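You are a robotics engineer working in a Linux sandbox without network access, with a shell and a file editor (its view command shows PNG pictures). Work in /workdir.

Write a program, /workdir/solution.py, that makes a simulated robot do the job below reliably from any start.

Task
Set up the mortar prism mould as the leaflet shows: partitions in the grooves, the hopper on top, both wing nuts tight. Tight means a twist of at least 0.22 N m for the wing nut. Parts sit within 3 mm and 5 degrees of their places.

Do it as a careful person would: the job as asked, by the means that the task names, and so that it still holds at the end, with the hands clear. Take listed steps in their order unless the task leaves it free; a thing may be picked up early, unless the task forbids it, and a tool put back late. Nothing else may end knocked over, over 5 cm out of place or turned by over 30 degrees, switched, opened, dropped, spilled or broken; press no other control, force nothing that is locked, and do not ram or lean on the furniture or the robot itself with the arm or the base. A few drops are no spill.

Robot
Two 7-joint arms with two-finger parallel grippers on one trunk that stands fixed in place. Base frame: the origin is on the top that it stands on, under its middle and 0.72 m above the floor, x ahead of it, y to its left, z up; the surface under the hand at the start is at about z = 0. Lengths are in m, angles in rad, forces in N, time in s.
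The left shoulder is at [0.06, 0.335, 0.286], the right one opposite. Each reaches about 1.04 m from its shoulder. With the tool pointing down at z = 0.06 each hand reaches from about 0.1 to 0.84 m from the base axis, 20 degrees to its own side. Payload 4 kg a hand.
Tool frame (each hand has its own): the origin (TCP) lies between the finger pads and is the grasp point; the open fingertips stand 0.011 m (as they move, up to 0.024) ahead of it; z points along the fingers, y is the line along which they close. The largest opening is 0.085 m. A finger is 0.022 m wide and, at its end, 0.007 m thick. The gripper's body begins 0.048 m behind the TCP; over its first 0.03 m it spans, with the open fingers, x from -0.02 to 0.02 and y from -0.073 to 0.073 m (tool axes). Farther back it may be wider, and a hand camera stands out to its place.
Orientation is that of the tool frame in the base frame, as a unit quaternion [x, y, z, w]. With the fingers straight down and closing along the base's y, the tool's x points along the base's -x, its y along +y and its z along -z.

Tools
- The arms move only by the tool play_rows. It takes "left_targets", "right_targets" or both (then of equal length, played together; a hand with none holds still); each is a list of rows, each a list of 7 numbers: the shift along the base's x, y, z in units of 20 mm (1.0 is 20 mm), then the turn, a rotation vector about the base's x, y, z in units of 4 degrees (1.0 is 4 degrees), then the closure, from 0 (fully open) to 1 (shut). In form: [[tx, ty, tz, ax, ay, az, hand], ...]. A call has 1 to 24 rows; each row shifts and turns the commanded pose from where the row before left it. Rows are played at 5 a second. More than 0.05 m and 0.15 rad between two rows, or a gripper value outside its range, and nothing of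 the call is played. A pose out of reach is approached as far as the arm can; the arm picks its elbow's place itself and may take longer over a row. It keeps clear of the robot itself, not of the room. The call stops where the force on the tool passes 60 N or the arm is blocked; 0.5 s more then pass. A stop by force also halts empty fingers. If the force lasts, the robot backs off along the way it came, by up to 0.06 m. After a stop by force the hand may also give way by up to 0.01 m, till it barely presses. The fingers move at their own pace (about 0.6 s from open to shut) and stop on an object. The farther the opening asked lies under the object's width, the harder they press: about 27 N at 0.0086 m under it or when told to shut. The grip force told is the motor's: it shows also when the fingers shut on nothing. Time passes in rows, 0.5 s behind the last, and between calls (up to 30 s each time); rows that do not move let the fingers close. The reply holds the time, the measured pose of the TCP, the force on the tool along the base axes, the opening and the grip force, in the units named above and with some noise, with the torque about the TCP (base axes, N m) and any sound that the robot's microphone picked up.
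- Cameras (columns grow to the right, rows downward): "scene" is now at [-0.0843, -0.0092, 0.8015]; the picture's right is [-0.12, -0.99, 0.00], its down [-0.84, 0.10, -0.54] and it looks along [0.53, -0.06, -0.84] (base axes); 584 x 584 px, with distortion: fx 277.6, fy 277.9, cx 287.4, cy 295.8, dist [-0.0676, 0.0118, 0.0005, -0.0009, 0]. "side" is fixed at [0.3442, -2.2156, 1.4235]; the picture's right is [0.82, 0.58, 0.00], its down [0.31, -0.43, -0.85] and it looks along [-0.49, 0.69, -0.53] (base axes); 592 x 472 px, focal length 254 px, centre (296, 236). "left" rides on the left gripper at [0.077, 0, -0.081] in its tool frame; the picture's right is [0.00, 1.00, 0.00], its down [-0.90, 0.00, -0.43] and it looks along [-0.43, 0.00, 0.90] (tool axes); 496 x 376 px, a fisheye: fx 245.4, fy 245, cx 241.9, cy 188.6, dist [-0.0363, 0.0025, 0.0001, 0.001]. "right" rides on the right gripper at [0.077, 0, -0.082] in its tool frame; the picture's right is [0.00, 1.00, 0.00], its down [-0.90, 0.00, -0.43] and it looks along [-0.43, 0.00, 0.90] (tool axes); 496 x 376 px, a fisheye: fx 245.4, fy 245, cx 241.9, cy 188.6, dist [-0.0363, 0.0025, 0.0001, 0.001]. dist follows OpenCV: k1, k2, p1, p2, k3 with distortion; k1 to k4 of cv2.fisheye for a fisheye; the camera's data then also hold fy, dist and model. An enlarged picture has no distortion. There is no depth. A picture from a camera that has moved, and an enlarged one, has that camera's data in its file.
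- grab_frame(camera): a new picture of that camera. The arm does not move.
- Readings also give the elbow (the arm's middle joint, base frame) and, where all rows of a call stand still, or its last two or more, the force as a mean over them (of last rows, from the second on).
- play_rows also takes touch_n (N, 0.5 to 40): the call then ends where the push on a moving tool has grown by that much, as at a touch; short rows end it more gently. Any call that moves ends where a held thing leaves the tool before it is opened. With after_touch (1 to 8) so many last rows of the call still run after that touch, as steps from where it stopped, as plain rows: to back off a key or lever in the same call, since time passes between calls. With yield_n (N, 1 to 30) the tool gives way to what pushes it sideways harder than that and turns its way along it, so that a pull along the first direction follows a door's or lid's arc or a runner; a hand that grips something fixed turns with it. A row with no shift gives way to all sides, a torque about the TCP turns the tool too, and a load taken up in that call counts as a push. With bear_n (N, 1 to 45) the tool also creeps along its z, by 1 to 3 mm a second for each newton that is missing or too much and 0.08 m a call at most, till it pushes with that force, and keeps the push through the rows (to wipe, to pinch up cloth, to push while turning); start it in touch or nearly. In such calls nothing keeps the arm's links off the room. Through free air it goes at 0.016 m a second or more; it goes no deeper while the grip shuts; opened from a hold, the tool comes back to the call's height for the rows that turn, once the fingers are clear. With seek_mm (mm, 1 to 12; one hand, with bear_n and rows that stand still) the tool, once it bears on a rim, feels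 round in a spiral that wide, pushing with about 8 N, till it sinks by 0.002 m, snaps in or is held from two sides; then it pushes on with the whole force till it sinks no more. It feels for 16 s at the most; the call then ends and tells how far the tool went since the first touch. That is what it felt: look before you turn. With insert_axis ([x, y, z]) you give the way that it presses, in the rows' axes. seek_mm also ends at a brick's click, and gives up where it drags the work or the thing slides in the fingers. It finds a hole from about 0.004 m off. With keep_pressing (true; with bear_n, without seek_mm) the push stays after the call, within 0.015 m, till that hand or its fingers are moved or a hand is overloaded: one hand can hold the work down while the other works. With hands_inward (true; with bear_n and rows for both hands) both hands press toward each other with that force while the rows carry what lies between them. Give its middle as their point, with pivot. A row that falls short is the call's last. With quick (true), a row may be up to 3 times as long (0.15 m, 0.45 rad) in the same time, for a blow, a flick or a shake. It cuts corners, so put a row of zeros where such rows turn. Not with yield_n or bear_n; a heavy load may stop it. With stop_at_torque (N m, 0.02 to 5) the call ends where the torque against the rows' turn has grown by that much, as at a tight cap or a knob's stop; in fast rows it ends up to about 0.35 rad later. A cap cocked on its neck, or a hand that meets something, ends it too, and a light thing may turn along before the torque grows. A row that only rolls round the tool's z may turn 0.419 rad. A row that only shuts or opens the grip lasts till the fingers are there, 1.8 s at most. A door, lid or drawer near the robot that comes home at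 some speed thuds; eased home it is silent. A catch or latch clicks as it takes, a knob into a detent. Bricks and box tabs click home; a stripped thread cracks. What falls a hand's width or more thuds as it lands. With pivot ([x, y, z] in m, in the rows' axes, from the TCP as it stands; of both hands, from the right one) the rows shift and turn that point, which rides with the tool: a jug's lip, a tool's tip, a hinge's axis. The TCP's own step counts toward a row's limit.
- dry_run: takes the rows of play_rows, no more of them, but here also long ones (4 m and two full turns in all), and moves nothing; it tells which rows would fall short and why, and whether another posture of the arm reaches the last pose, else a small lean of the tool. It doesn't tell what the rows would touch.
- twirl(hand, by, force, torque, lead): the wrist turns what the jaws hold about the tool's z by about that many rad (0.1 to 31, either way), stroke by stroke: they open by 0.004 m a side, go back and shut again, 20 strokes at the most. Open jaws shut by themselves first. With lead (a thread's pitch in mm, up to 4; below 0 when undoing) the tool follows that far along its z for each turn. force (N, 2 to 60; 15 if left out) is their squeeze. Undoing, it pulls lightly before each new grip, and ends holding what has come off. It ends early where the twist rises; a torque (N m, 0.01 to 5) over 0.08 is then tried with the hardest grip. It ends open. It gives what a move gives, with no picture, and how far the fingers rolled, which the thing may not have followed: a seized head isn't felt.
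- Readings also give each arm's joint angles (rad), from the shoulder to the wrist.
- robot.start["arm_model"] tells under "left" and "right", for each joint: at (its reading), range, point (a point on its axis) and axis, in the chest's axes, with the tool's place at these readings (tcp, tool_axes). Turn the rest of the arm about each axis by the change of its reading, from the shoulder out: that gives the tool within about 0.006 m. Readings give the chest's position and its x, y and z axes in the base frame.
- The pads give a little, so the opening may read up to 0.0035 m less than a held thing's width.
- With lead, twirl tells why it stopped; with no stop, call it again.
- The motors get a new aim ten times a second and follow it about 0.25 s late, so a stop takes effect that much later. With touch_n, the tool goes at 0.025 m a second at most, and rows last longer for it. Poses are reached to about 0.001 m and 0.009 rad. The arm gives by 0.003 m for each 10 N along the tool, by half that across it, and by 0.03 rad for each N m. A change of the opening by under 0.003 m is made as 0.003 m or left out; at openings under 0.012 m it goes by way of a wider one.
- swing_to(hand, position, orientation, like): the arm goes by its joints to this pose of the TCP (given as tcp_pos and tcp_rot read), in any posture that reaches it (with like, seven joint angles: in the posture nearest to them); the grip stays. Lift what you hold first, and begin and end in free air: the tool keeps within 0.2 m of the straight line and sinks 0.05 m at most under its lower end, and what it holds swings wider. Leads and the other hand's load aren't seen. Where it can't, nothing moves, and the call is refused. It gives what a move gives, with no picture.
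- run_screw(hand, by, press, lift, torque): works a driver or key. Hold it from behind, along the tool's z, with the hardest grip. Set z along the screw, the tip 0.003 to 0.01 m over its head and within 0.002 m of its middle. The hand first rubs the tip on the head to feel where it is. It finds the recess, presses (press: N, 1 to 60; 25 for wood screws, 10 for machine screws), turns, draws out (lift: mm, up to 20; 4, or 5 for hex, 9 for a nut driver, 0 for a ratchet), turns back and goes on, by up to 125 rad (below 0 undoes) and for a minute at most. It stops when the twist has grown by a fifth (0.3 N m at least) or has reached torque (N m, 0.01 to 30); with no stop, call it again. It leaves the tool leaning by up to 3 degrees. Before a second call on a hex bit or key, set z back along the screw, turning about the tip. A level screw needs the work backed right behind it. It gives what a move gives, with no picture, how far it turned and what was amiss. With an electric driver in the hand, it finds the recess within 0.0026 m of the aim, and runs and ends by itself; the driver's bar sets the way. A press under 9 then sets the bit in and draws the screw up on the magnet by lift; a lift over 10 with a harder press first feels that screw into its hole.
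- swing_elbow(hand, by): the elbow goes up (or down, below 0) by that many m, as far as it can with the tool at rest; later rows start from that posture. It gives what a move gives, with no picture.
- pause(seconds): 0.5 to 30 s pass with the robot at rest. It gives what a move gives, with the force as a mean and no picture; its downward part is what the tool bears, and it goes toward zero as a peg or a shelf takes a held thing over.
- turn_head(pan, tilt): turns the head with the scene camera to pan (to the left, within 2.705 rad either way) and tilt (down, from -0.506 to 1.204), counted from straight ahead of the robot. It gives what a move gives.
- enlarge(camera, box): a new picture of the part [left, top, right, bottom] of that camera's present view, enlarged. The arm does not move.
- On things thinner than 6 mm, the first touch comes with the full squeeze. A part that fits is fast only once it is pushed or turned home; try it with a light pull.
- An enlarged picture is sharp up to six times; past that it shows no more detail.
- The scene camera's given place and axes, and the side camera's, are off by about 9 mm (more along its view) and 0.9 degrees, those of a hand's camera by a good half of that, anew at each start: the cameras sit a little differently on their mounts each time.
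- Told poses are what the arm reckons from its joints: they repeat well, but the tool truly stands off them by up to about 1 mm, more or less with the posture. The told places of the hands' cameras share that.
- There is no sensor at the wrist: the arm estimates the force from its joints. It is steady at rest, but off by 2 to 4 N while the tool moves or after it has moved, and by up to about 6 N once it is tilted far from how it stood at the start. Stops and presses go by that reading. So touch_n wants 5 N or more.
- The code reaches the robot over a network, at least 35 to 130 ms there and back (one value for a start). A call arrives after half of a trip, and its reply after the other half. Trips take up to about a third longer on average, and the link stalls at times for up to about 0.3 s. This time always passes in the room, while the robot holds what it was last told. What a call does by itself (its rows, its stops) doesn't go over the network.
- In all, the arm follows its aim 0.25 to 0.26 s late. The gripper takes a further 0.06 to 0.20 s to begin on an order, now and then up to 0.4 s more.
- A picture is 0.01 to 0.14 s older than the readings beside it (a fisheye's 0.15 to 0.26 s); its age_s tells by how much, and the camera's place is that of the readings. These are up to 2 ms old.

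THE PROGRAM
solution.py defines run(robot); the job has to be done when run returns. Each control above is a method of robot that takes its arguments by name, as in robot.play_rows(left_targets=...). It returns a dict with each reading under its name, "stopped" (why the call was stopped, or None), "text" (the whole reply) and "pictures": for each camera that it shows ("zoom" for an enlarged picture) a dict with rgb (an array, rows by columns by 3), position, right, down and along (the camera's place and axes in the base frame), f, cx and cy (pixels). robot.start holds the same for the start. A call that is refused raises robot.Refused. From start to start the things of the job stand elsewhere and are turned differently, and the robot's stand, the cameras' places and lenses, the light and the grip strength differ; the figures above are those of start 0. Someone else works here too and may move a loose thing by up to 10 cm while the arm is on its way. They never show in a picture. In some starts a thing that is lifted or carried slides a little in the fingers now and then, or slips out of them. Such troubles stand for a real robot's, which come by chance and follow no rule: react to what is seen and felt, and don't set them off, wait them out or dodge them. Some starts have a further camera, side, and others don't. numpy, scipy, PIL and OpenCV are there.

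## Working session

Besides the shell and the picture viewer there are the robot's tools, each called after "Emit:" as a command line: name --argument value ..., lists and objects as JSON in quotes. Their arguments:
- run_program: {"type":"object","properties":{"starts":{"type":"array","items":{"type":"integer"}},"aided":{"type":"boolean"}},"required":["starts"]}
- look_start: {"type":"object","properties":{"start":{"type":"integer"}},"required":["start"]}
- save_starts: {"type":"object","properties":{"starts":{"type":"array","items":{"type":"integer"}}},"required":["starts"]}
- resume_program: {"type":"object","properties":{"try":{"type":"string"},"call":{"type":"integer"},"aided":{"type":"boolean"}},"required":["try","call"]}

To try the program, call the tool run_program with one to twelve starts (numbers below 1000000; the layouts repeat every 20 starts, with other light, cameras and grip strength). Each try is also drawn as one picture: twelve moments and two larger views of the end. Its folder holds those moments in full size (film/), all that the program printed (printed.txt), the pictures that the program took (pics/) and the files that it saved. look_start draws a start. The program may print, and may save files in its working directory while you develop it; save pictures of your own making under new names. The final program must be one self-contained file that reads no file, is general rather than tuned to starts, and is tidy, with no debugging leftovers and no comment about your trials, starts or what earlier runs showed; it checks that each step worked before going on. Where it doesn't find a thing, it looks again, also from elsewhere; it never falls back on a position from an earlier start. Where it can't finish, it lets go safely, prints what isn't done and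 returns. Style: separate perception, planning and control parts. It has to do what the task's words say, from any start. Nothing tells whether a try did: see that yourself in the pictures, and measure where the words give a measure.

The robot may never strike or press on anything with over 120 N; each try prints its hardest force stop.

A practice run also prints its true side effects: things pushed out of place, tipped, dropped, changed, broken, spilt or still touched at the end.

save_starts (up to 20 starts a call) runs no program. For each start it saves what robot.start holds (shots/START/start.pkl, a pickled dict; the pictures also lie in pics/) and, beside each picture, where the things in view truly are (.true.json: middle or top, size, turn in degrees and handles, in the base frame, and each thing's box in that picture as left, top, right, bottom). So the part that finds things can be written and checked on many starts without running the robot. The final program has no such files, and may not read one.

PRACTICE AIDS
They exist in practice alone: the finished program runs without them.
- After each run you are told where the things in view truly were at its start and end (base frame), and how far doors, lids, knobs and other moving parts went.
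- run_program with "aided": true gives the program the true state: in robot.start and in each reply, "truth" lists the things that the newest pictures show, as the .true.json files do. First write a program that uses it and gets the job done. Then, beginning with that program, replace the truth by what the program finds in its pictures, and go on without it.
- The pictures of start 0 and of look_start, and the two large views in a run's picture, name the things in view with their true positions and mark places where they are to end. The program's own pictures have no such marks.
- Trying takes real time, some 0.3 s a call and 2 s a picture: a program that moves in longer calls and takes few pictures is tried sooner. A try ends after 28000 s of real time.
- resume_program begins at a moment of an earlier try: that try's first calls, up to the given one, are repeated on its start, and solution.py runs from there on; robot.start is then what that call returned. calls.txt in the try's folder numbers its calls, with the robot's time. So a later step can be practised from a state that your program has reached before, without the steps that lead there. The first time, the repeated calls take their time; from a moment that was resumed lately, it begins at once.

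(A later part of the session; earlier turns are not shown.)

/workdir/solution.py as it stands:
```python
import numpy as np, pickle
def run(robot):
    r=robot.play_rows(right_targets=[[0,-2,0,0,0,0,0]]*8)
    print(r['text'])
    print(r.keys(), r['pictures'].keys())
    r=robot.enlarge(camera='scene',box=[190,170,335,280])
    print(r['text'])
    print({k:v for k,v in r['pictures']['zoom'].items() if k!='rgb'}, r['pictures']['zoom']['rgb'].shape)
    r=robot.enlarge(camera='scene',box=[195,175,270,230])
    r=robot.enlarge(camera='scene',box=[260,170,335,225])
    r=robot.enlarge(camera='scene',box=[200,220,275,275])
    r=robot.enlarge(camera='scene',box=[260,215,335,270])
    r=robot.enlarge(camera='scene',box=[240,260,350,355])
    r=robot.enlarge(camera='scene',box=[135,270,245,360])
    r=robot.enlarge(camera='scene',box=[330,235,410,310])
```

View /workdir/runs/002_start0/pics/002_zoom.png

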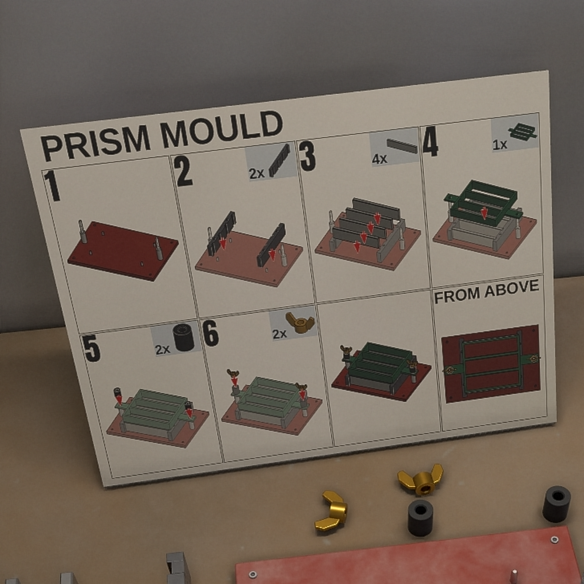

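View /workdir/runs/002_start0/pics/007_zoom.png

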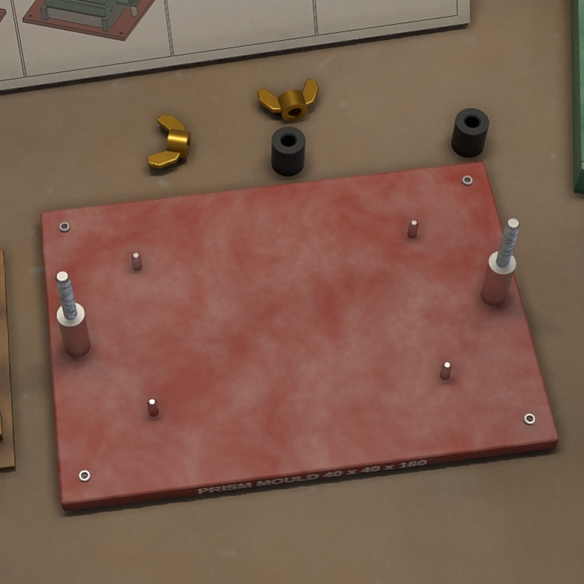

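View /workdir/runs/002_start0/pics/008_zoom.png

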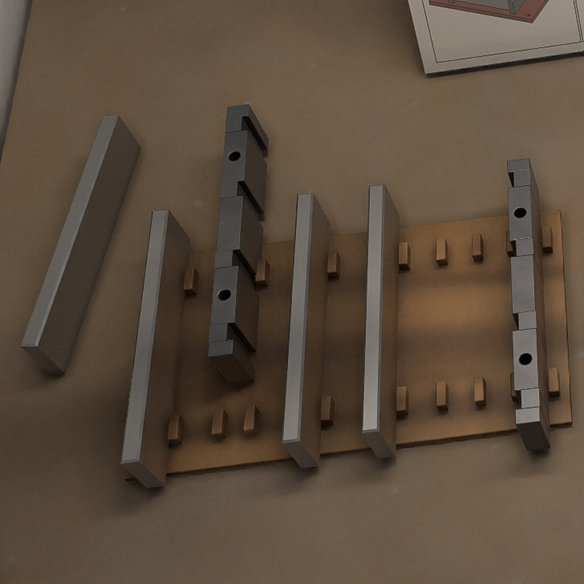

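View /workdir/runs/002_start0/film.png

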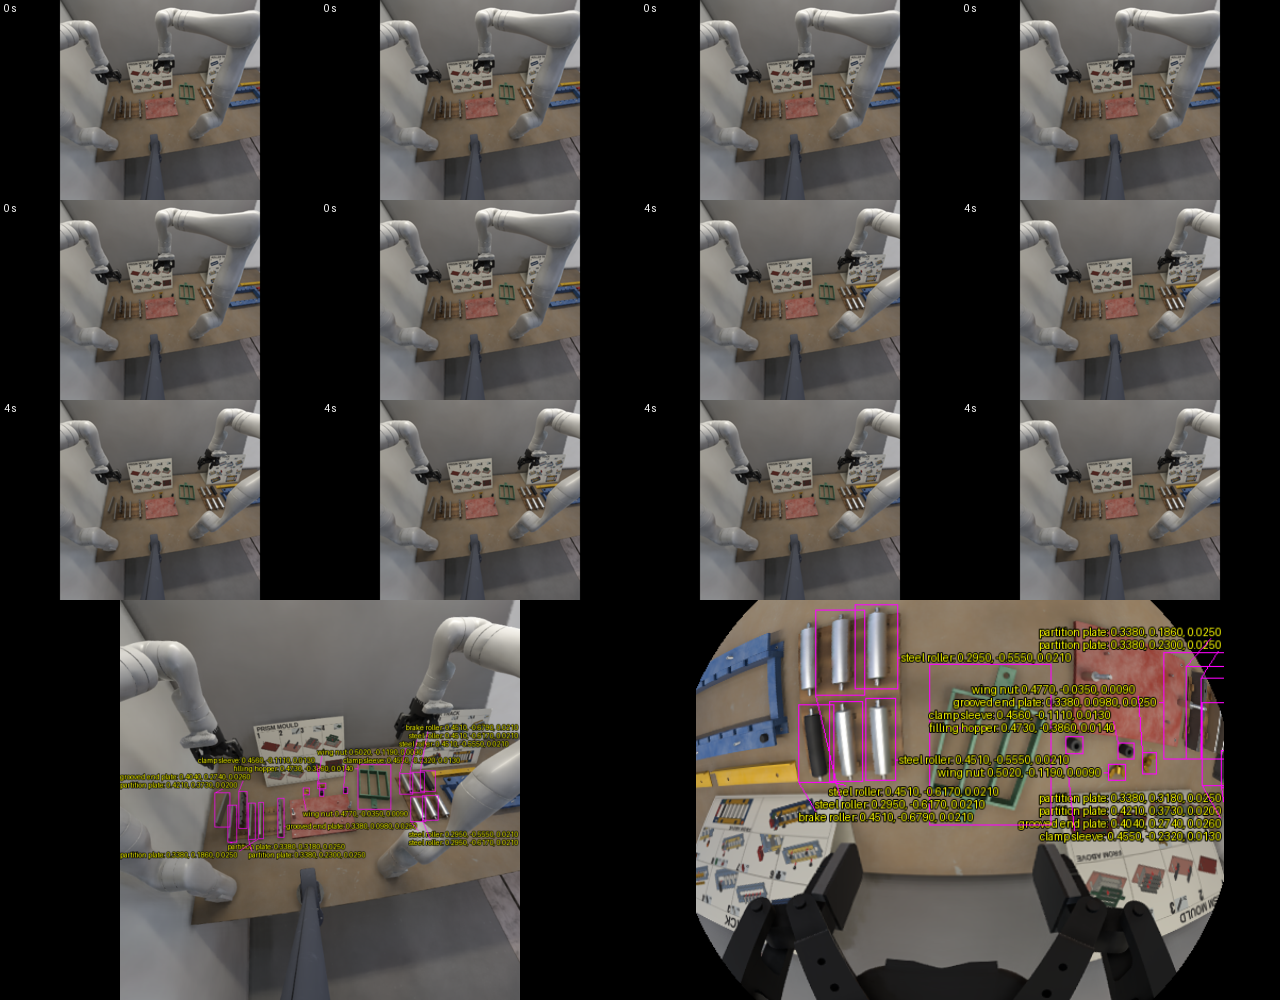

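View /workdir/pics/all_a.png

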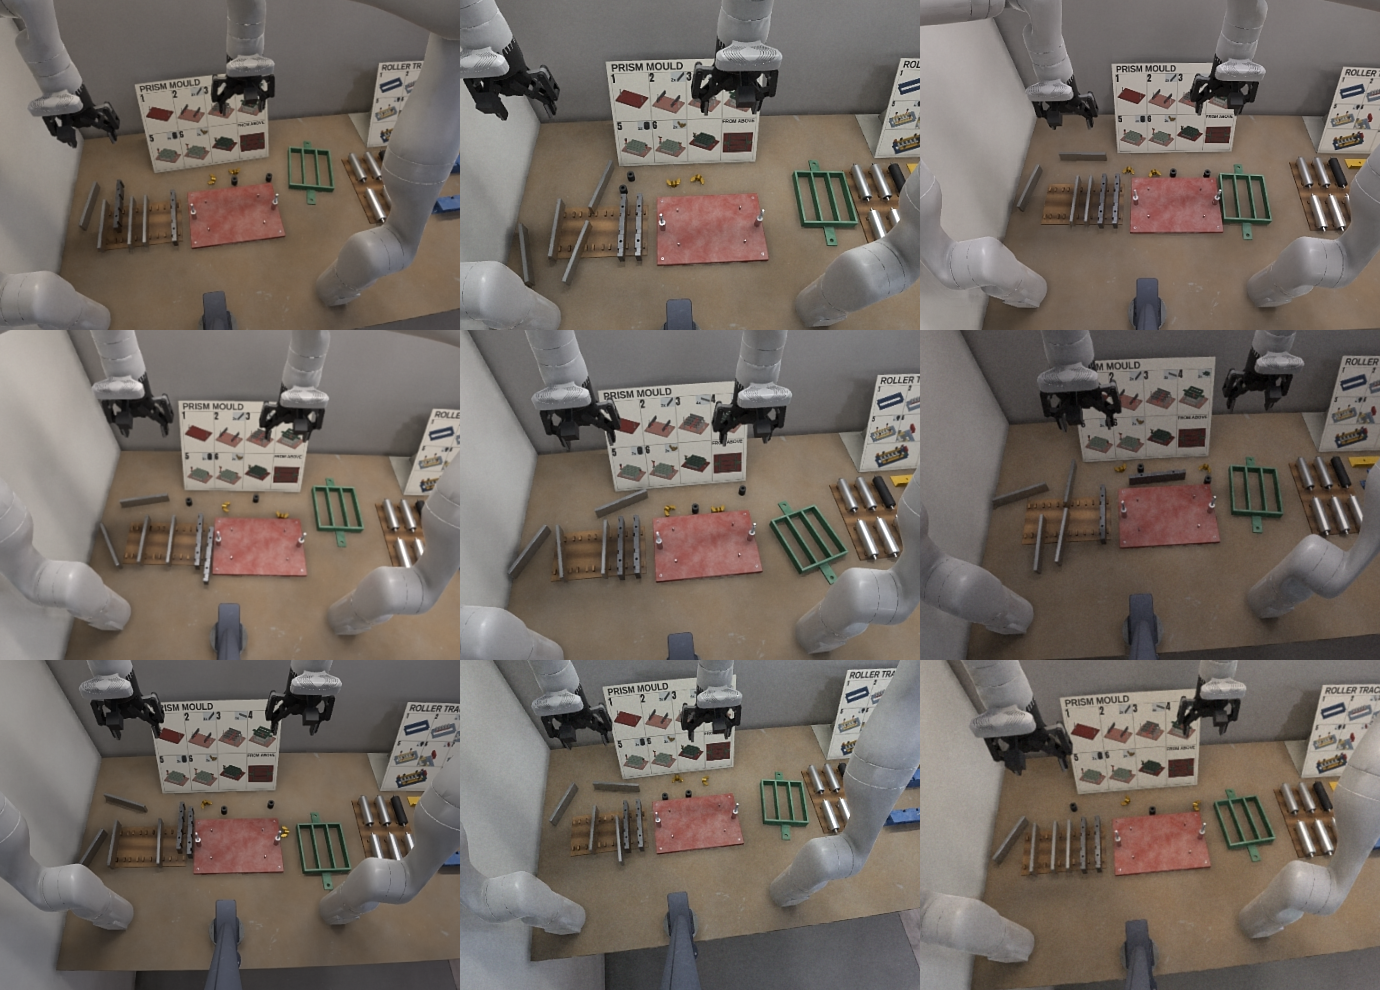

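View /workdir/pics/all_b.png

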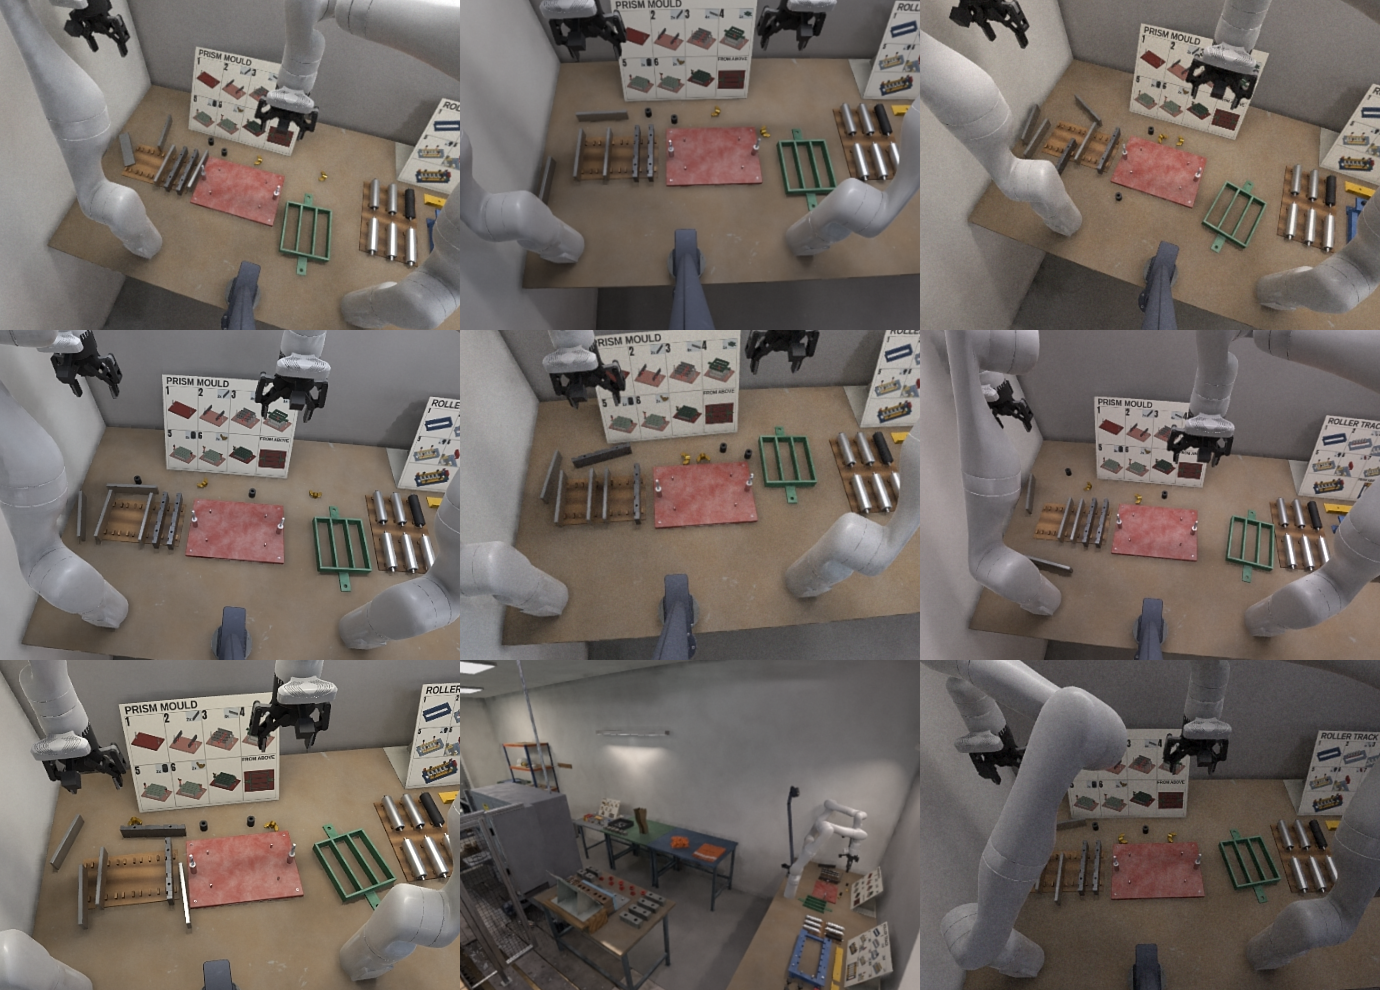

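```bash
cd /workdir; python3 -c "
import cv2,numpy as np
ims=[cv2.imread(f'runs/002_start0/pics/00{i}_zoom.png') for i in (3,4,5,6)]
cv2.imwrite('pics/leaf.png',np.vstack([np.hstack(ims[:2]),np.hstack(ims[2:])]))
"
```

```text
(no output)
```

View /workdir/pics/leaf.png

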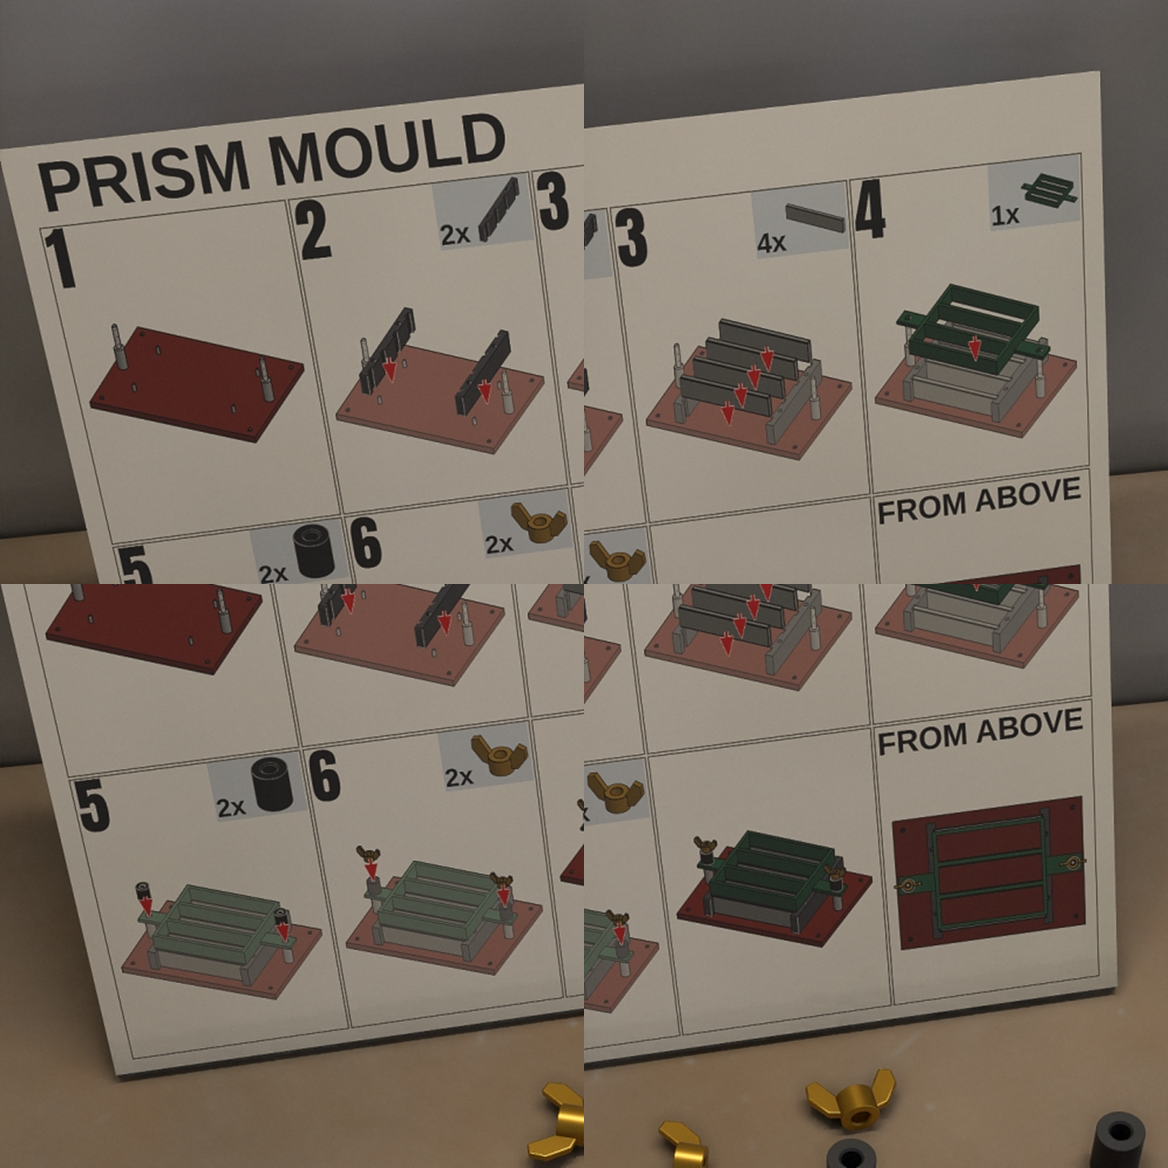

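```bash
cd /workdir; mkdir -p dev; python3 -c "
import pickle
for s in range(20):
    d=pickle.load(open(f'shots/{s}/start.pkl','rb'))
    print(s,d['left_joint angles'],d['right_joint angles'],d['pictures']['left']['cx'],d['pictures']['left']['dist'])
d=pickle.load(open(f'shots/16/start.pkl','rb'))
print({k:v for k,v in d['pictures']['scene'].items() if k!='rgb'})
"
cat > dev/probe_lib.py <<'E'
import numpy as np, pickle, time
from scipy.spatial.transform import Rotation as Rot
DOWN=np.diag([-1.,1.,-1.])
def Rz(a): return Rot.from_euler('z',a).as_matrix()
def Ry(a): return Rot.from_euler('y',a).as_matrix()
def Rx(a): return Rot.from_euler('x',a).as_matrix()
class P:
    def __init__(s,robot):
        s.robot=robot; s.r=robot.start; s.grip={'left':0.,'right':0.}; s.log=[]
    def pose(s,h): return np.array(s.r[h+'_tcp_pos']),Rot.from_quat(s.r[h+'_tcp_rot']).as_matrix()
    def rows(s,h,rows,**k):
        for i in range(0,len(rows),24):
            s.r=s.robot.play_rows(**{h+'_targets':[list(map(float,x)) for x in rows[i:i+24]]},**k)
            if s.r['stopped']: print('STOP',s.r['stopped']);break
        return s.r
    def move(s,h,p,R=None,step=0.04,grip=None,**k):
        p0,R0=s.pose(h)
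        if R is None: R=R0
        if grip is not None: s.grip[h]=grip
        d=np.array(p)-p0; w=Rot.from_matrix(R@R0.T).as_rotvec()
        n=int(max(1,np.ceil(np.linalg.norm(d)/step),np.ceil(np.linalg.norm(w)/0.14)))
        s.rows(h,[list(d/n/0.02)+list(np.degrees(w/n)/4)+[s.grip[h]]]*n,**k)
        p1,R1=s.pose(h)
        print('move',h,np.round(p,4),'err mm',np.round((p1-p)*1000,1),'deg',np.round(np.degrees(Rot.from_matrix(R1@R.T).as_rotvec()),2),'F',s.r[h+'_ft_force'],'q',s.r[h+'_joint angles'],'t',s.r['time_s'])
    def proj(s,h,X):
        p,R=s.pose(h); c=p+R@np.array([0.077,0,-0.0815])
        A=R@np.array([[0,1,0],[-0.9025,0,-0.4307],[-0.4307,0,0.9025]]).T
        x=(np.array(X)-c)@A; r=np.hypot(x[0],x[1]); th=np.arctan2(r,x[2]); th=th*(1-0.0363*th**2)
        return np.array([241.9,188.6])+245.2*th*x[:2]/max(r,1e-9)
    def zoom(s,h,X,w,tag=''):
        u,v=s.proj(h,X)
        box=[int(u-w/2),int(v-w*0.379),int(u+w/2),int(v+w*0.379)]
        try:
            r=s.robot.enlarge(camera=h,box=box)
        except s.robot.Refused as e:
            print('refused',box,e); return
        z=r['pictures']['zoom']
        s.log.append(dict(tag=tag,hand=h,pose=s.pose(h),pic=z,truth=r.get('truth')))
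        print('zoom',tag,box,z['rgb'].shape,z['f'],z['cx'],z['cy'],z['along'],r['text'][:80])
    def grab(s,h,tag=''):
        r=s.robot.grab_frame(camera=h)
        s.log.append(dict(tag=tag,hand=h,pose=s.pose(h),pic=r['pictures'][h],truth=r.get('truth')))
    def save(s): pickle.dump(s.log,open('log.pkl','wb'))
E
cat > dev/p1.py <<'E'
def run(robot):
    s=P(robot)
    s.move('left',[0.35,0.35,0.3],DOWN)
    s.move('right',[0.30,-0.08,0.2],DOWN)
    s.grab('right'); s.zoom('right',[0.33,-0.08,0],496);s.zoom('right',[0.33,-0.08,0],250)
    for y in (0.04,-0.2):
        s.zoom('right',[0.32,y,0.05],110,'stud')
    s.move('right',[0.40,-0.08,0.10],DOWN)
    s.zoom('right',[0.477,-0.035,0.009],82,'nut');s.zoom('right',[0.502,-0.119,0.009],82,'nut');s.zoom('right',[0.456,-0.111,0.013],82,'sleeve')
    s.move('right',[0.42,-0.386,0.2],DOWN)
    s.zoom('right',[0.473,-0.386,0.014],300,'hopper')
    s.zoom('right',[0.35,-0.356,0.014],82,'ear')
    s.move('left',[0.33,0.2,0.15],DOWN)
    s.grab('left'); s.zoom('left',[0.36,0.2,0.03],330)
    s.zoom('left',[0.338,0.098,0.04],220)
    s.zoom('left',[0.30,0.098,0.04],82)
    s.save()
E
cat dev/probe_lib.py dev/p1.py > solution.py
```

```text
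0 [-0.002, 0.11, -0.309, 1.672, 0.035, 1.365, 2.829] [0.115, 0.353, -0.557, 1.389, 0.187, 1.45, 2.473] 241.9 [-0.0363  0.0025  0.0001  0.001 ]
1 [-0.014, 0.012, -0.195, 1.649, 0.002, 1.478, 2.96] [0.258, 0.161, -0.447, 1.491, 0.07, 1.504, 2.438] 241.9 [-0.0363  0.0025  0.0001  0.001 ]
2 [-0.216, 0.29, -0.752, 1.682, 0.206, 1.253, 2.562] [-0.157, 0.293, -0.747, 1.539, 0.202, 1.388, 2.534] 241.9 [-0.0363  0.0025  0.0001  0.001 ]
3 [0.026, 0.162, -0.372, 1.539, 0.059, 1.452, 2.74] [-0.033, 0.363, -0.723, 1.466, 0.241, 1.401, 2.442] 241.9 [-0.0363  0.0025  0.0001  0.001 ]
4 [0.141, 0.274, -0.396, 1.487, 0.106, 1.403, 2.601] [-0.209, 0.304, -0.803, 1.583, 0.222, 1.347, 2.522] 241.9 [-0.0363  0.0025  0.0001  0.001 ]
5 [0.377, 0.202, -0.36, 1.499, 0.072, 1.452, 2.405] [-0.719, 0.564, -1.339, 1.578, 0.553, 1.442, 2.482] 241.9 [-0.0363  0.0025  0.0001  0.001 ]
6 [-0.154, 0.199, -0.621, 1.51, 0.117, 1.47, 2.67] [-0.155, 0.281, -0.747, 1.475, 0.19, 1.459, 2.548] 241.9 [-0.0363  0.0025  0.0001  0.001 ]
7 [-0.161, 0.293, -0.737, 1.583, 0.201, 1.344, 2.541] [0.007, 0.391, -0.67, 1.562, 0.25, 1.276, 2.428] 241.9 [-0.0363  0.0025  0.0001  0.001 ]
8 [0.241, 0.044, -0.311, 1.649, 0.014, 1.449, 2.588] [-0.372, 0.564, -1.04, 1.463, 0.489, 1.391, 2.454] 241.9 [-0.0363  0.0025  0.0001  0.001 ]
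9 [0.012, 0.304, 0.702, 1.325, -0.194, 1.58, -2.477] [0.829, 0.401, -0.002, 1.41, 0.0, 1.33, 2.311] 241.9 [-0.0363  0.0025  0.0001  0.001 ]
10 [-0.105, 0.243, -0.614, 1.562, 0.141, 1.384, 2.621] [-0.555, 0.576, -1.22, 1.524, 0.543, 1.422, 2.449] 241.9 [-0.0363  0.0025  0.0001  0.001 ]
11 [-0.295, 0.065, 0.335, 1.534, -0.021, 1.543, -2.513] [0.817, 0.367, 0.0, 1.309, 0.0, 1.466, 2.323] 241.9 [-0.0363  0.0025  0.0001  0.001 ]
12 [0.487, 0.391, 0.913, 1.382, -0.307, 1.511, -2.737] [0.344, 0.394, -0.351, 1.251, 0.131, 1.52, 2.466] 241.9 [-0.0363  0.0025  0.0001  0.001 ]
13 [-0.045, 0.353, -0.674, 1.595, 0.227, 1.274, 2.477] [-0.579, 0.583, -1.285, 1.482, 0.559, 1.489, 2.438] 241.9 [-0.0363  0.0025  0.0001  0.001 ]
14 [0.358, 0.576, 1.131, 1.466, -0.522, 1.426, -2.358] [0.471, 0.234, -0.281, 1.52, 0.065, 1.396, 2.386] 241.9 [-0.0363  0.0025  0.0001  0.001 ]
15 [-0.175, 0.229, -0.623, 1.726, 0.143, 1.23, 2.656] [-0.365, 0.342, -1.037, 1.525, 0.297, 1.442, 2.454] 241.9 [-0.0363  0.0025  0.0001  0.001 ]
16 [-0.152, 0.272, -0.744, 1.417, 0.185, 1.522, 2.559] [-0.141, 0.325, -0.778, 1.515, 0.229, 1.396, 2.492] 241.9 [-0.0363  0.0025  0.0001  0.001 ]
17 [-2.232, -0.812, -1.279, 1.621, -0.784, 1.744, -2.239] [0.058, 0.368, -0.639, 1.414, 0.218, 1.429, 2.445] 241.9 [-0.0363  0.0025  0.0001  0.001 ]
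18 [-0.134, 0.185, 0.55, 1.546, -0.098, 1.438, -2.452] [0.826, 0.649, 0.04, 0.922, -0.024, 1.571, 2.347] 241.9 [-0.0363  0.0025  0.0001  0.001 ]
19 [-0.211, 0.08, 0.414, 1.655, -0.033, 1.412, -2.517] [0.836, 0.648, 0.07, 0.991, -0.042, 1.504, 2.363] 241.9 [-0.0363  0.0025  0.0001  0.001 ]
{'position': array([ 0.2126, -2.2622,  1.3683]), 'right': array([0.8418, 0.5397, 0.    ]), 'down': array([ 0.2587, -0.4036, -0.8776]), 'along': array([-0.4737,  0.7388, -0.4794]), 'f': 242.9, 'cx': 287.4, 'cy': 295.8, 'fy': 243.1, 'dist': array([-0.0676,  0.0118,  0.0005, -0.0009,  0.    ]), 'model': 'radial', 'age_s': 0.029}
```

Emit:
run_program --starts '[0]'

```text
start 0: the program ran to its end; ended at 12 s after 19 calls; force stops 0; side effects: none; picture: runs/003_start0/film.png
truly, at the start (base frame, m): partition plate middle [0.338, 0.318, 0.025], turned 0.0 degrees; partition plate middle [0.421, 0.373, 0.02], turned -10.0 degrees; partition plate middle [0.338, 0.23, 0.025], turned 0.0 degrees; partition plate middle [0.338, 0.186, 0.025], turned 0.0 degrees; grooved end plate middle [0.404, 0.274, 0.026], turned 91.0 degrees; grooved end plate middle [0.338, 0.098, 0.025], turned -90.0 degrees; filling hopper middle [0.473, -0.386, 0.014], turned -14.0 degrees; clamp sleeve middle [0.455, -0.232, 0.013], turned 68.0 degrees; clamp sleeve middle [0.456, -0.111, 0.013], turned 67.0 degrees; wing nut middle [0.477, -0.035, 0.009], turned 162.0 degrees; wing nut middle [0.502, -0.119, 0.009], turned 96.0 degrees; leaflet middle [0.64, -0.04, 0.133], turned -87.0 degrees
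truly, at the end (base frame, m): partition plate middle [0.338, 0.318, 0.025], turned 0.0 degrees; partition plate middle [0.421, 0.373, 0.02], turned -10.0 degrees; partition plate middle [0.338, 0.23, 0.025], turned 0.0 degrees; partition plate middle [0.338, 0.186, 0.025], turned 0.0 degrees; grooved end plate middle [0.404, 0.274, 0.026], turned 91.0 degrees; grooved end plate middle [0.338, 0.098, 0.025], turned -90.0 degrees; filling hopper middle [0.473, -0.386, 0.014], turned -14.0 degrees; clamp sleeve middle [0.455, -0.232, 0.013], turned 68.0 degrees; clamp sleeve middle [0.456, -0.111, 0.013], turned 67.0 degrees; wing nut middle [0.477, -0.035, 0.009], turned 162.0 degrees; wing nut middle [0.502, -0.119, 0.009], turned 96.0 degrees; steel roller middle [0.451, -0.555, 0.021], turned -90.0 degrees; steel roller middle [0.295, -0.555, 0.021], turned -90.0 degrees; steel roller middle [0.451, -0.617, 0.021], turned -90.0 degrees; steel roller middle [0.295, -0.617, 0.021], turned -90.0 degrees; brake roller middle [0.451, -0.679, 0.021], turned -90.0 degrees
move left [0.35 0.35 0.3 ] err mm [-0.4 -0.7  0.4] deg [ 0.34  0.   -0.23] F [0.9, -1.9, 1.7] q [-1.513, 0.133, -1.555, 1.878, 0.145, 1.265, 3.06] t 3.0
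move right [ 0.3  -0.08  0.2 ] err mm [-0.4 -0.2  0. ] deg [ 0.   -0.11  0.  ] F [-0.2, 0.7, 0.1] q [0.3, 0.283, -0.623, 1.967, 0.204, 0.953, 2.117] t 5.0
refused [-5, -19, 490, 356] -5 is not a number from 0 to 496
zoom  [117, 73, 367, 263] (496, 496, 3) 395.9 247.6 293.3 [ 4.319e-01 -7.000e-04 -9.019e-01] 1.61 times; it has an f, cx and cy of its own
zoom stud [295, 135, 405, 219] (496, 496, 3) 827.3 -182.6 297.4 [ 4.319e-01 -6.000e-04 -9.019e-01] 3.37 times; it has an f, cx and cy of its own
zoom stud [78, 135, 188, 219] (496, 496, 3) 823.5 680.0 297.2 [ 4.319e-01 -5.000e-04 -9.019e-01] 3.36 times; it has an f, cx and cy of its own
move right [ 0.4  -0.08  0.1 ] err mm [ 0.7  0.4 -0.2] deg [0.   0.11 0.  ] F [1.1, 0.1, -1.0] q [0.29, 0.604, -0.496, 1.871, 0.396, 0.768, 2.14] t 7.2
zoom nut [248, 225, 330, 287] (496, 496, 3) 1310.2 -33.1 -146.1 [ 4.272e-01 -5.000e-04 -9.042e-01] 5.34 times; it has an f, cx and cy of its own
zoom nut [161, 244, 243, 306] (496, 496, 3) 1293.4 489.4 -257.0 [ 4.272e-01 -4.000e-04 -9.042e-01] 5.27 times; it has an f, cx and cy of its own
zoom sleeve [164, 211, 246, 273] (496, 496, 3) 1363.4 472.0 -71.0 [ 4.272e-01 -5.000e-04 -9.042e-01] 5.56 times; it has an f, cx and cy of its own
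move right [ 0.42  -0.386  0.2  ] err mm [-1.  -0.4  0.3] deg [0.11 0.11 0.  ] F [-0.7, 1.0, -0.2] q [-0.651, 0.325, -0.628, 1.915, 0.229, 0.974, 3.06] t 10.2
zoom hopper [91, 77, 391, 304] (496, 496, 3) 311.0 250.0 243.9 [ 4.285e-01  1.000e-04 -9.035e-01] 1.27 times; it has an f, cx and cy of its own
zoom ear [228, 57, 310, 119] (496, 496, 3) 1284.2 81.3 837.3 [ 4.281e-01 -1.000e-04 -9.037e-01] 5.23 times; it has an f, cx and cy of its own
STOP stopped in row 2 (left hand): the arm was blocked (upper arm on something outside); the commanded pose is now the measured one
move left [0.33 0.2  0.15] err mm [ 17.  143.1 141.6] deg [1.6  0.11 0.69] F [1.3, -1.2, 2.3] q [-1.454, 0.131, -1.538, 1.906, 0.168, 1.241, 2.991] t 11.4
refused [-22, 20, 307, 270] -22 is not a number from 0 to 496
refused [-25, 54, 194, 221] -25 is not a number from 0 to 496
zoom  [40, 83, 122, 145] (496, 496, 3) 693.1 873.1 545.1 [ 0.4278  0.0293 -0.9034] 2.82 times; it has an f, cx and cy of its own
```

```bash
cd /workdir; ls runs/003_start0 runs/003_start0/pics; python3 -c "
import cv2,numpy as np,glob
f=sorted(glob.glob('runs/003_start0/pics/*zoom.png'))
ims=[cv2.imread(x) for x in f]
print(f)
cv2.imwrite('pics/z.png',np.vstack([np.hstack(ims[i*3:i*3+3]) for i in range(3)]))
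"
```

```text
runs/003_start0:
calls.txt
film
film.png
log.pkl
pics
printed.txt
solution.py

runs/003_start0/pics:
000_left.json
000_left.png
000_right.json
000_right.png
000_scene.json
000_scene.png
000_side.json
000_side.png
003_right.json
003_right.png
005_zoom.json
005_zoom.png
006_zoom.json
006_zoom.png
007_zoom.json
007_zoom.png
009_zoom.json
009_zoom.png
010_zoom.json
010_zoom.png
011_zoom.json
011_zoom.png
014_zoom.json
014_zoom.png
015_zoom.json
015_zoom.png
017_left.json
017_left.png
018_zoom.json
018_zoom.png
['runs/003_start0/pics/005_zoom.png', 'runs/003_start0/pics/006_zoom.png', 'runs/003_start0/pics/007_zoom.png', 'runs/003_start0/pics/009_zoom.png', 'runs/003_start0/pics/010_zoom.png', 'runs/003_start0/pics/011_zoom.png', 'runs/003_start0/pics/014_zoom.png', 'runs/003_start0/pics/015_zoom.png', 'runs/003_start0/pics/018_zoom.png']
```

View /workdir/pics/z.png

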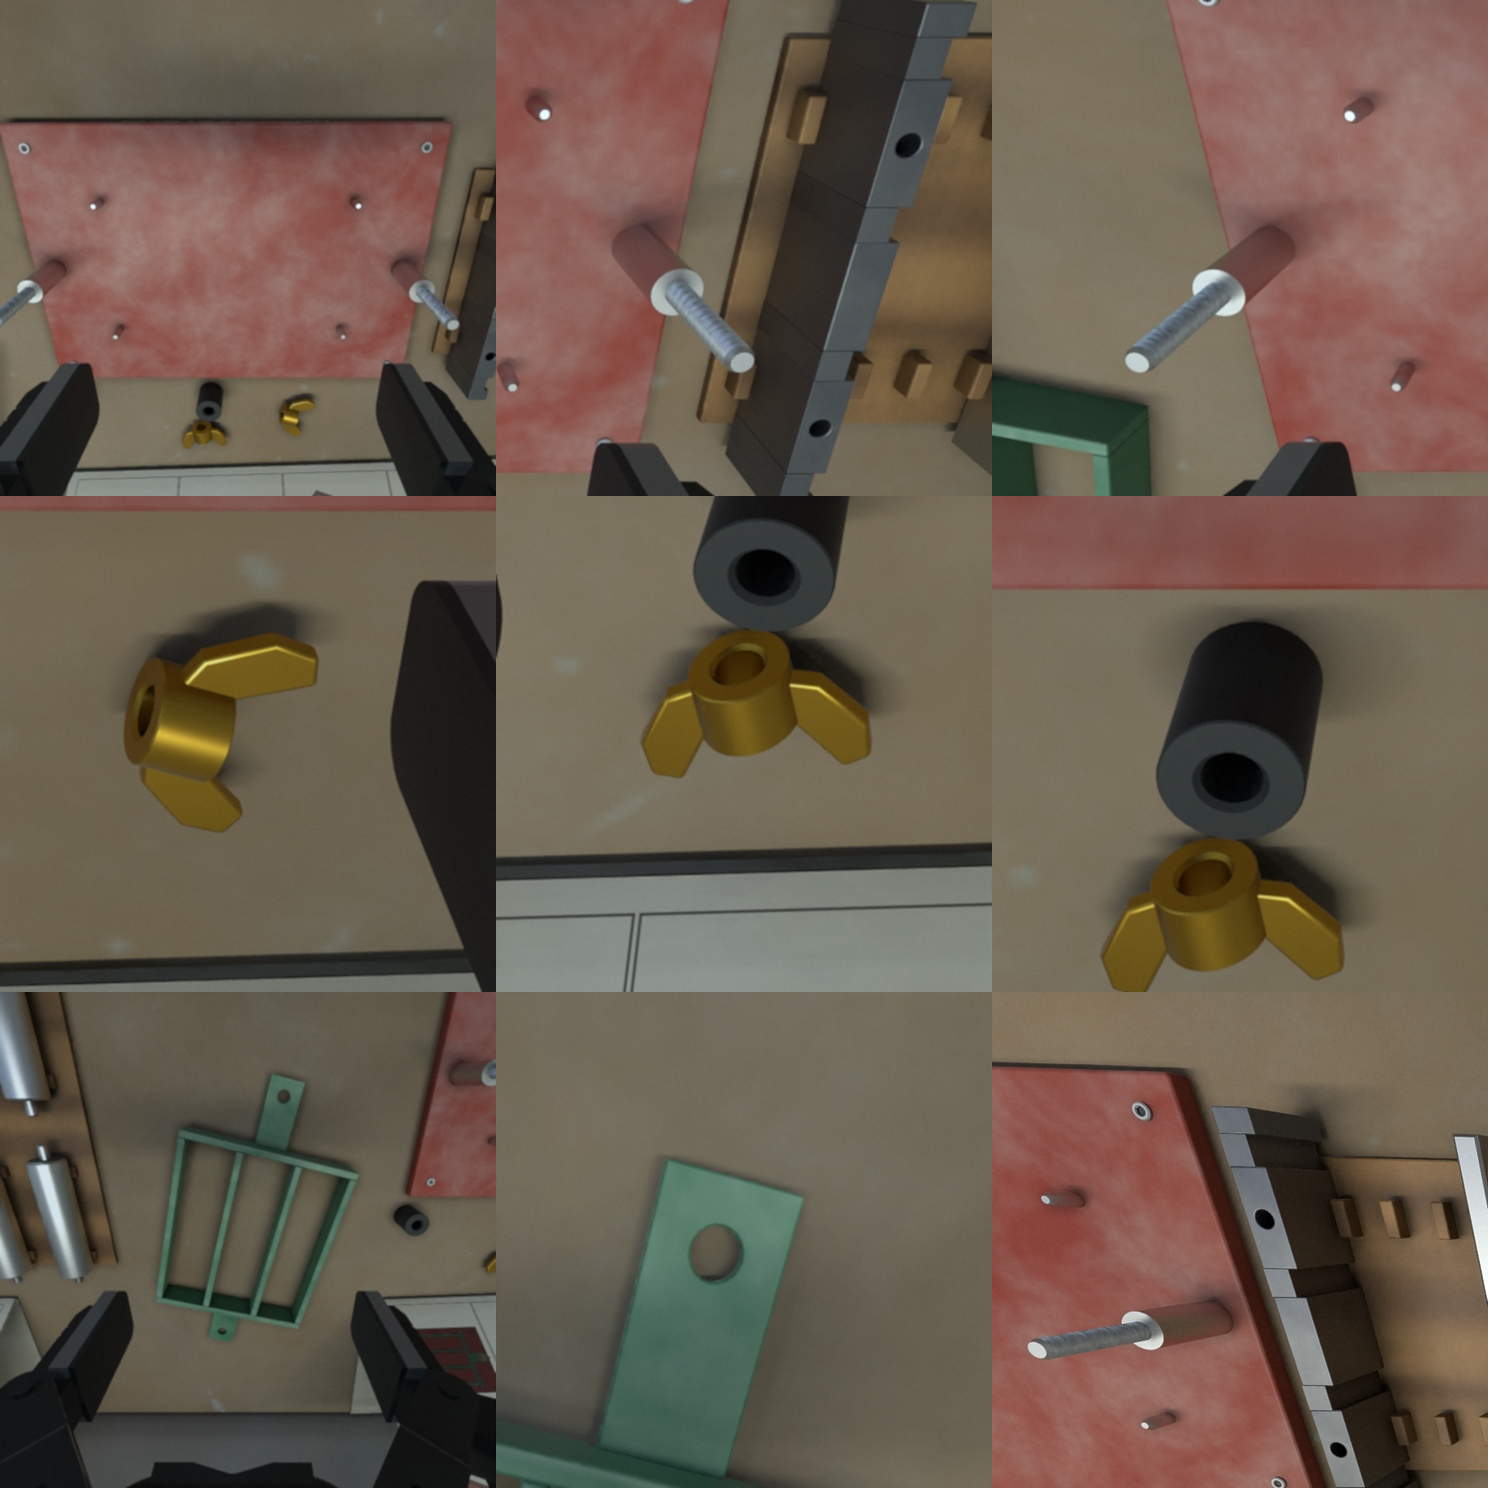

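```bash
cd /workdir; cat > dev/util.py <<'E'
import numpy as np, cv2, pickle, json
from scipy.spatial.transform import Rotation as Rot
def axes(p): return np.array([p['right'],p['down'],p['along']]).T
def project(p,X):
    x=(np.asarray(X,float)-p['position'])@axes(p)
    m=p.get('model'); f=p['f']; fy=p.get('fy',f)
    if m=='fisheye':
        r=np.hypot(x[...,0],x[...,1]); th=np.arctan2(r,x[...,2]); k=p['dist']; t2=th*th
        s=th*(1+t2*(k[0]+t2*(k[1]+t2*(k[2]+t2*k[3]))))/np.maximum(r,1e-12)
        a,b=x[...,0]*s,x[...,1]*s
    else:
        a,b=x[...,0]/x[...,2],x[...,1]/x[...,2]
        if m=='radial':
            k1,k2,p1,p2,k3=p['dist']; r2=a*a+b*b; g=1+r2*(k1+r2*(k2+r2*k3))
            a,b=a*g+2*p1*a*b+p2*(r2+2*a*a), b*g+p1*(r2+2*b*b)+2*p2*a*b
    return np.stack([p['cx']+f*a,p['cy']+fy*b],-1)
def ortho(p,x0,x1,y0,y1,z=0,res=0.002):
    xs=np.arange(x1,x0,-res); ys=np.arange(y1,y0,-res)
    X=np.stack(np.broadcast_arrays(xs[:,None],ys[None,:],z),-1)
    uv=project(p,X).astype(np.float32)
    return cv2.remap(p['rgb'],uv[...,0],uv[...,1],cv2.INTER_LINEAR)
def start(s): return pickle.load(open(f'/workdir/shots/{s}/start.pkl','rb'))
def truth(s):
    th={}
    for c in ['scene','left','right']:
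        for t in json.load(open(f'/workdir/shots/{s}/pics/000_{c}.true.json'))['things']:
            th[(t['name'],tuple(t['centre']))]=t
    return [th[k] for k in sorted(th)]
def save(name,rgb): cv2.imwrite('/workdir/pics/'+name,np.ascontiguousarray(rgb[...,::-1]))
def grid(ims,n):
    ims=list(ims)
    while len(ims)%n: ims.append(ims[0]*0)
    return np.vstack([np.hstack(ims[i:i+n]) for i in range(0,len(ims),n)])
E
cd dev; python3 -c "
from util import *
ims=[]
for s in [0,1,6,9,12,17,3,18]:
    p=start(s)['pictures']['scene']
    im=ortho(p,-0.2,0.9,-0.7,0.9,res=0.0025)
    im=np.clip(im*1.4,0,255).astype(np.uint8)
    for y in np.arange(-0.6,0.9,0.1):
        c=int((0.9-y)/0.0025); cv2.line(im,(c,0),(c,8),(255,255,0)); cv2.putText(im,'%.1f'%y,(c-10,20),0,0.35,(255,255,0))
        for x in np.arange(-0.1,0.9,0.1): cv2.circle(im,(c,int((0.9-x)/0.0025)),1,(0,255,255),-1)
    for x in np.arange(-0.1,0.9,0.1): cv2.putText(im,'%.1f'%x,(0,int((0.9-x)/0.0025)+4),0,0.35,(255,255,0))
    cv2.putText(im,str(s),(600,420),0,0.8,(255,255,0))
    ims.append(im)
save('o.png',grid(ims,2))
"
```

```text
(no output)
```

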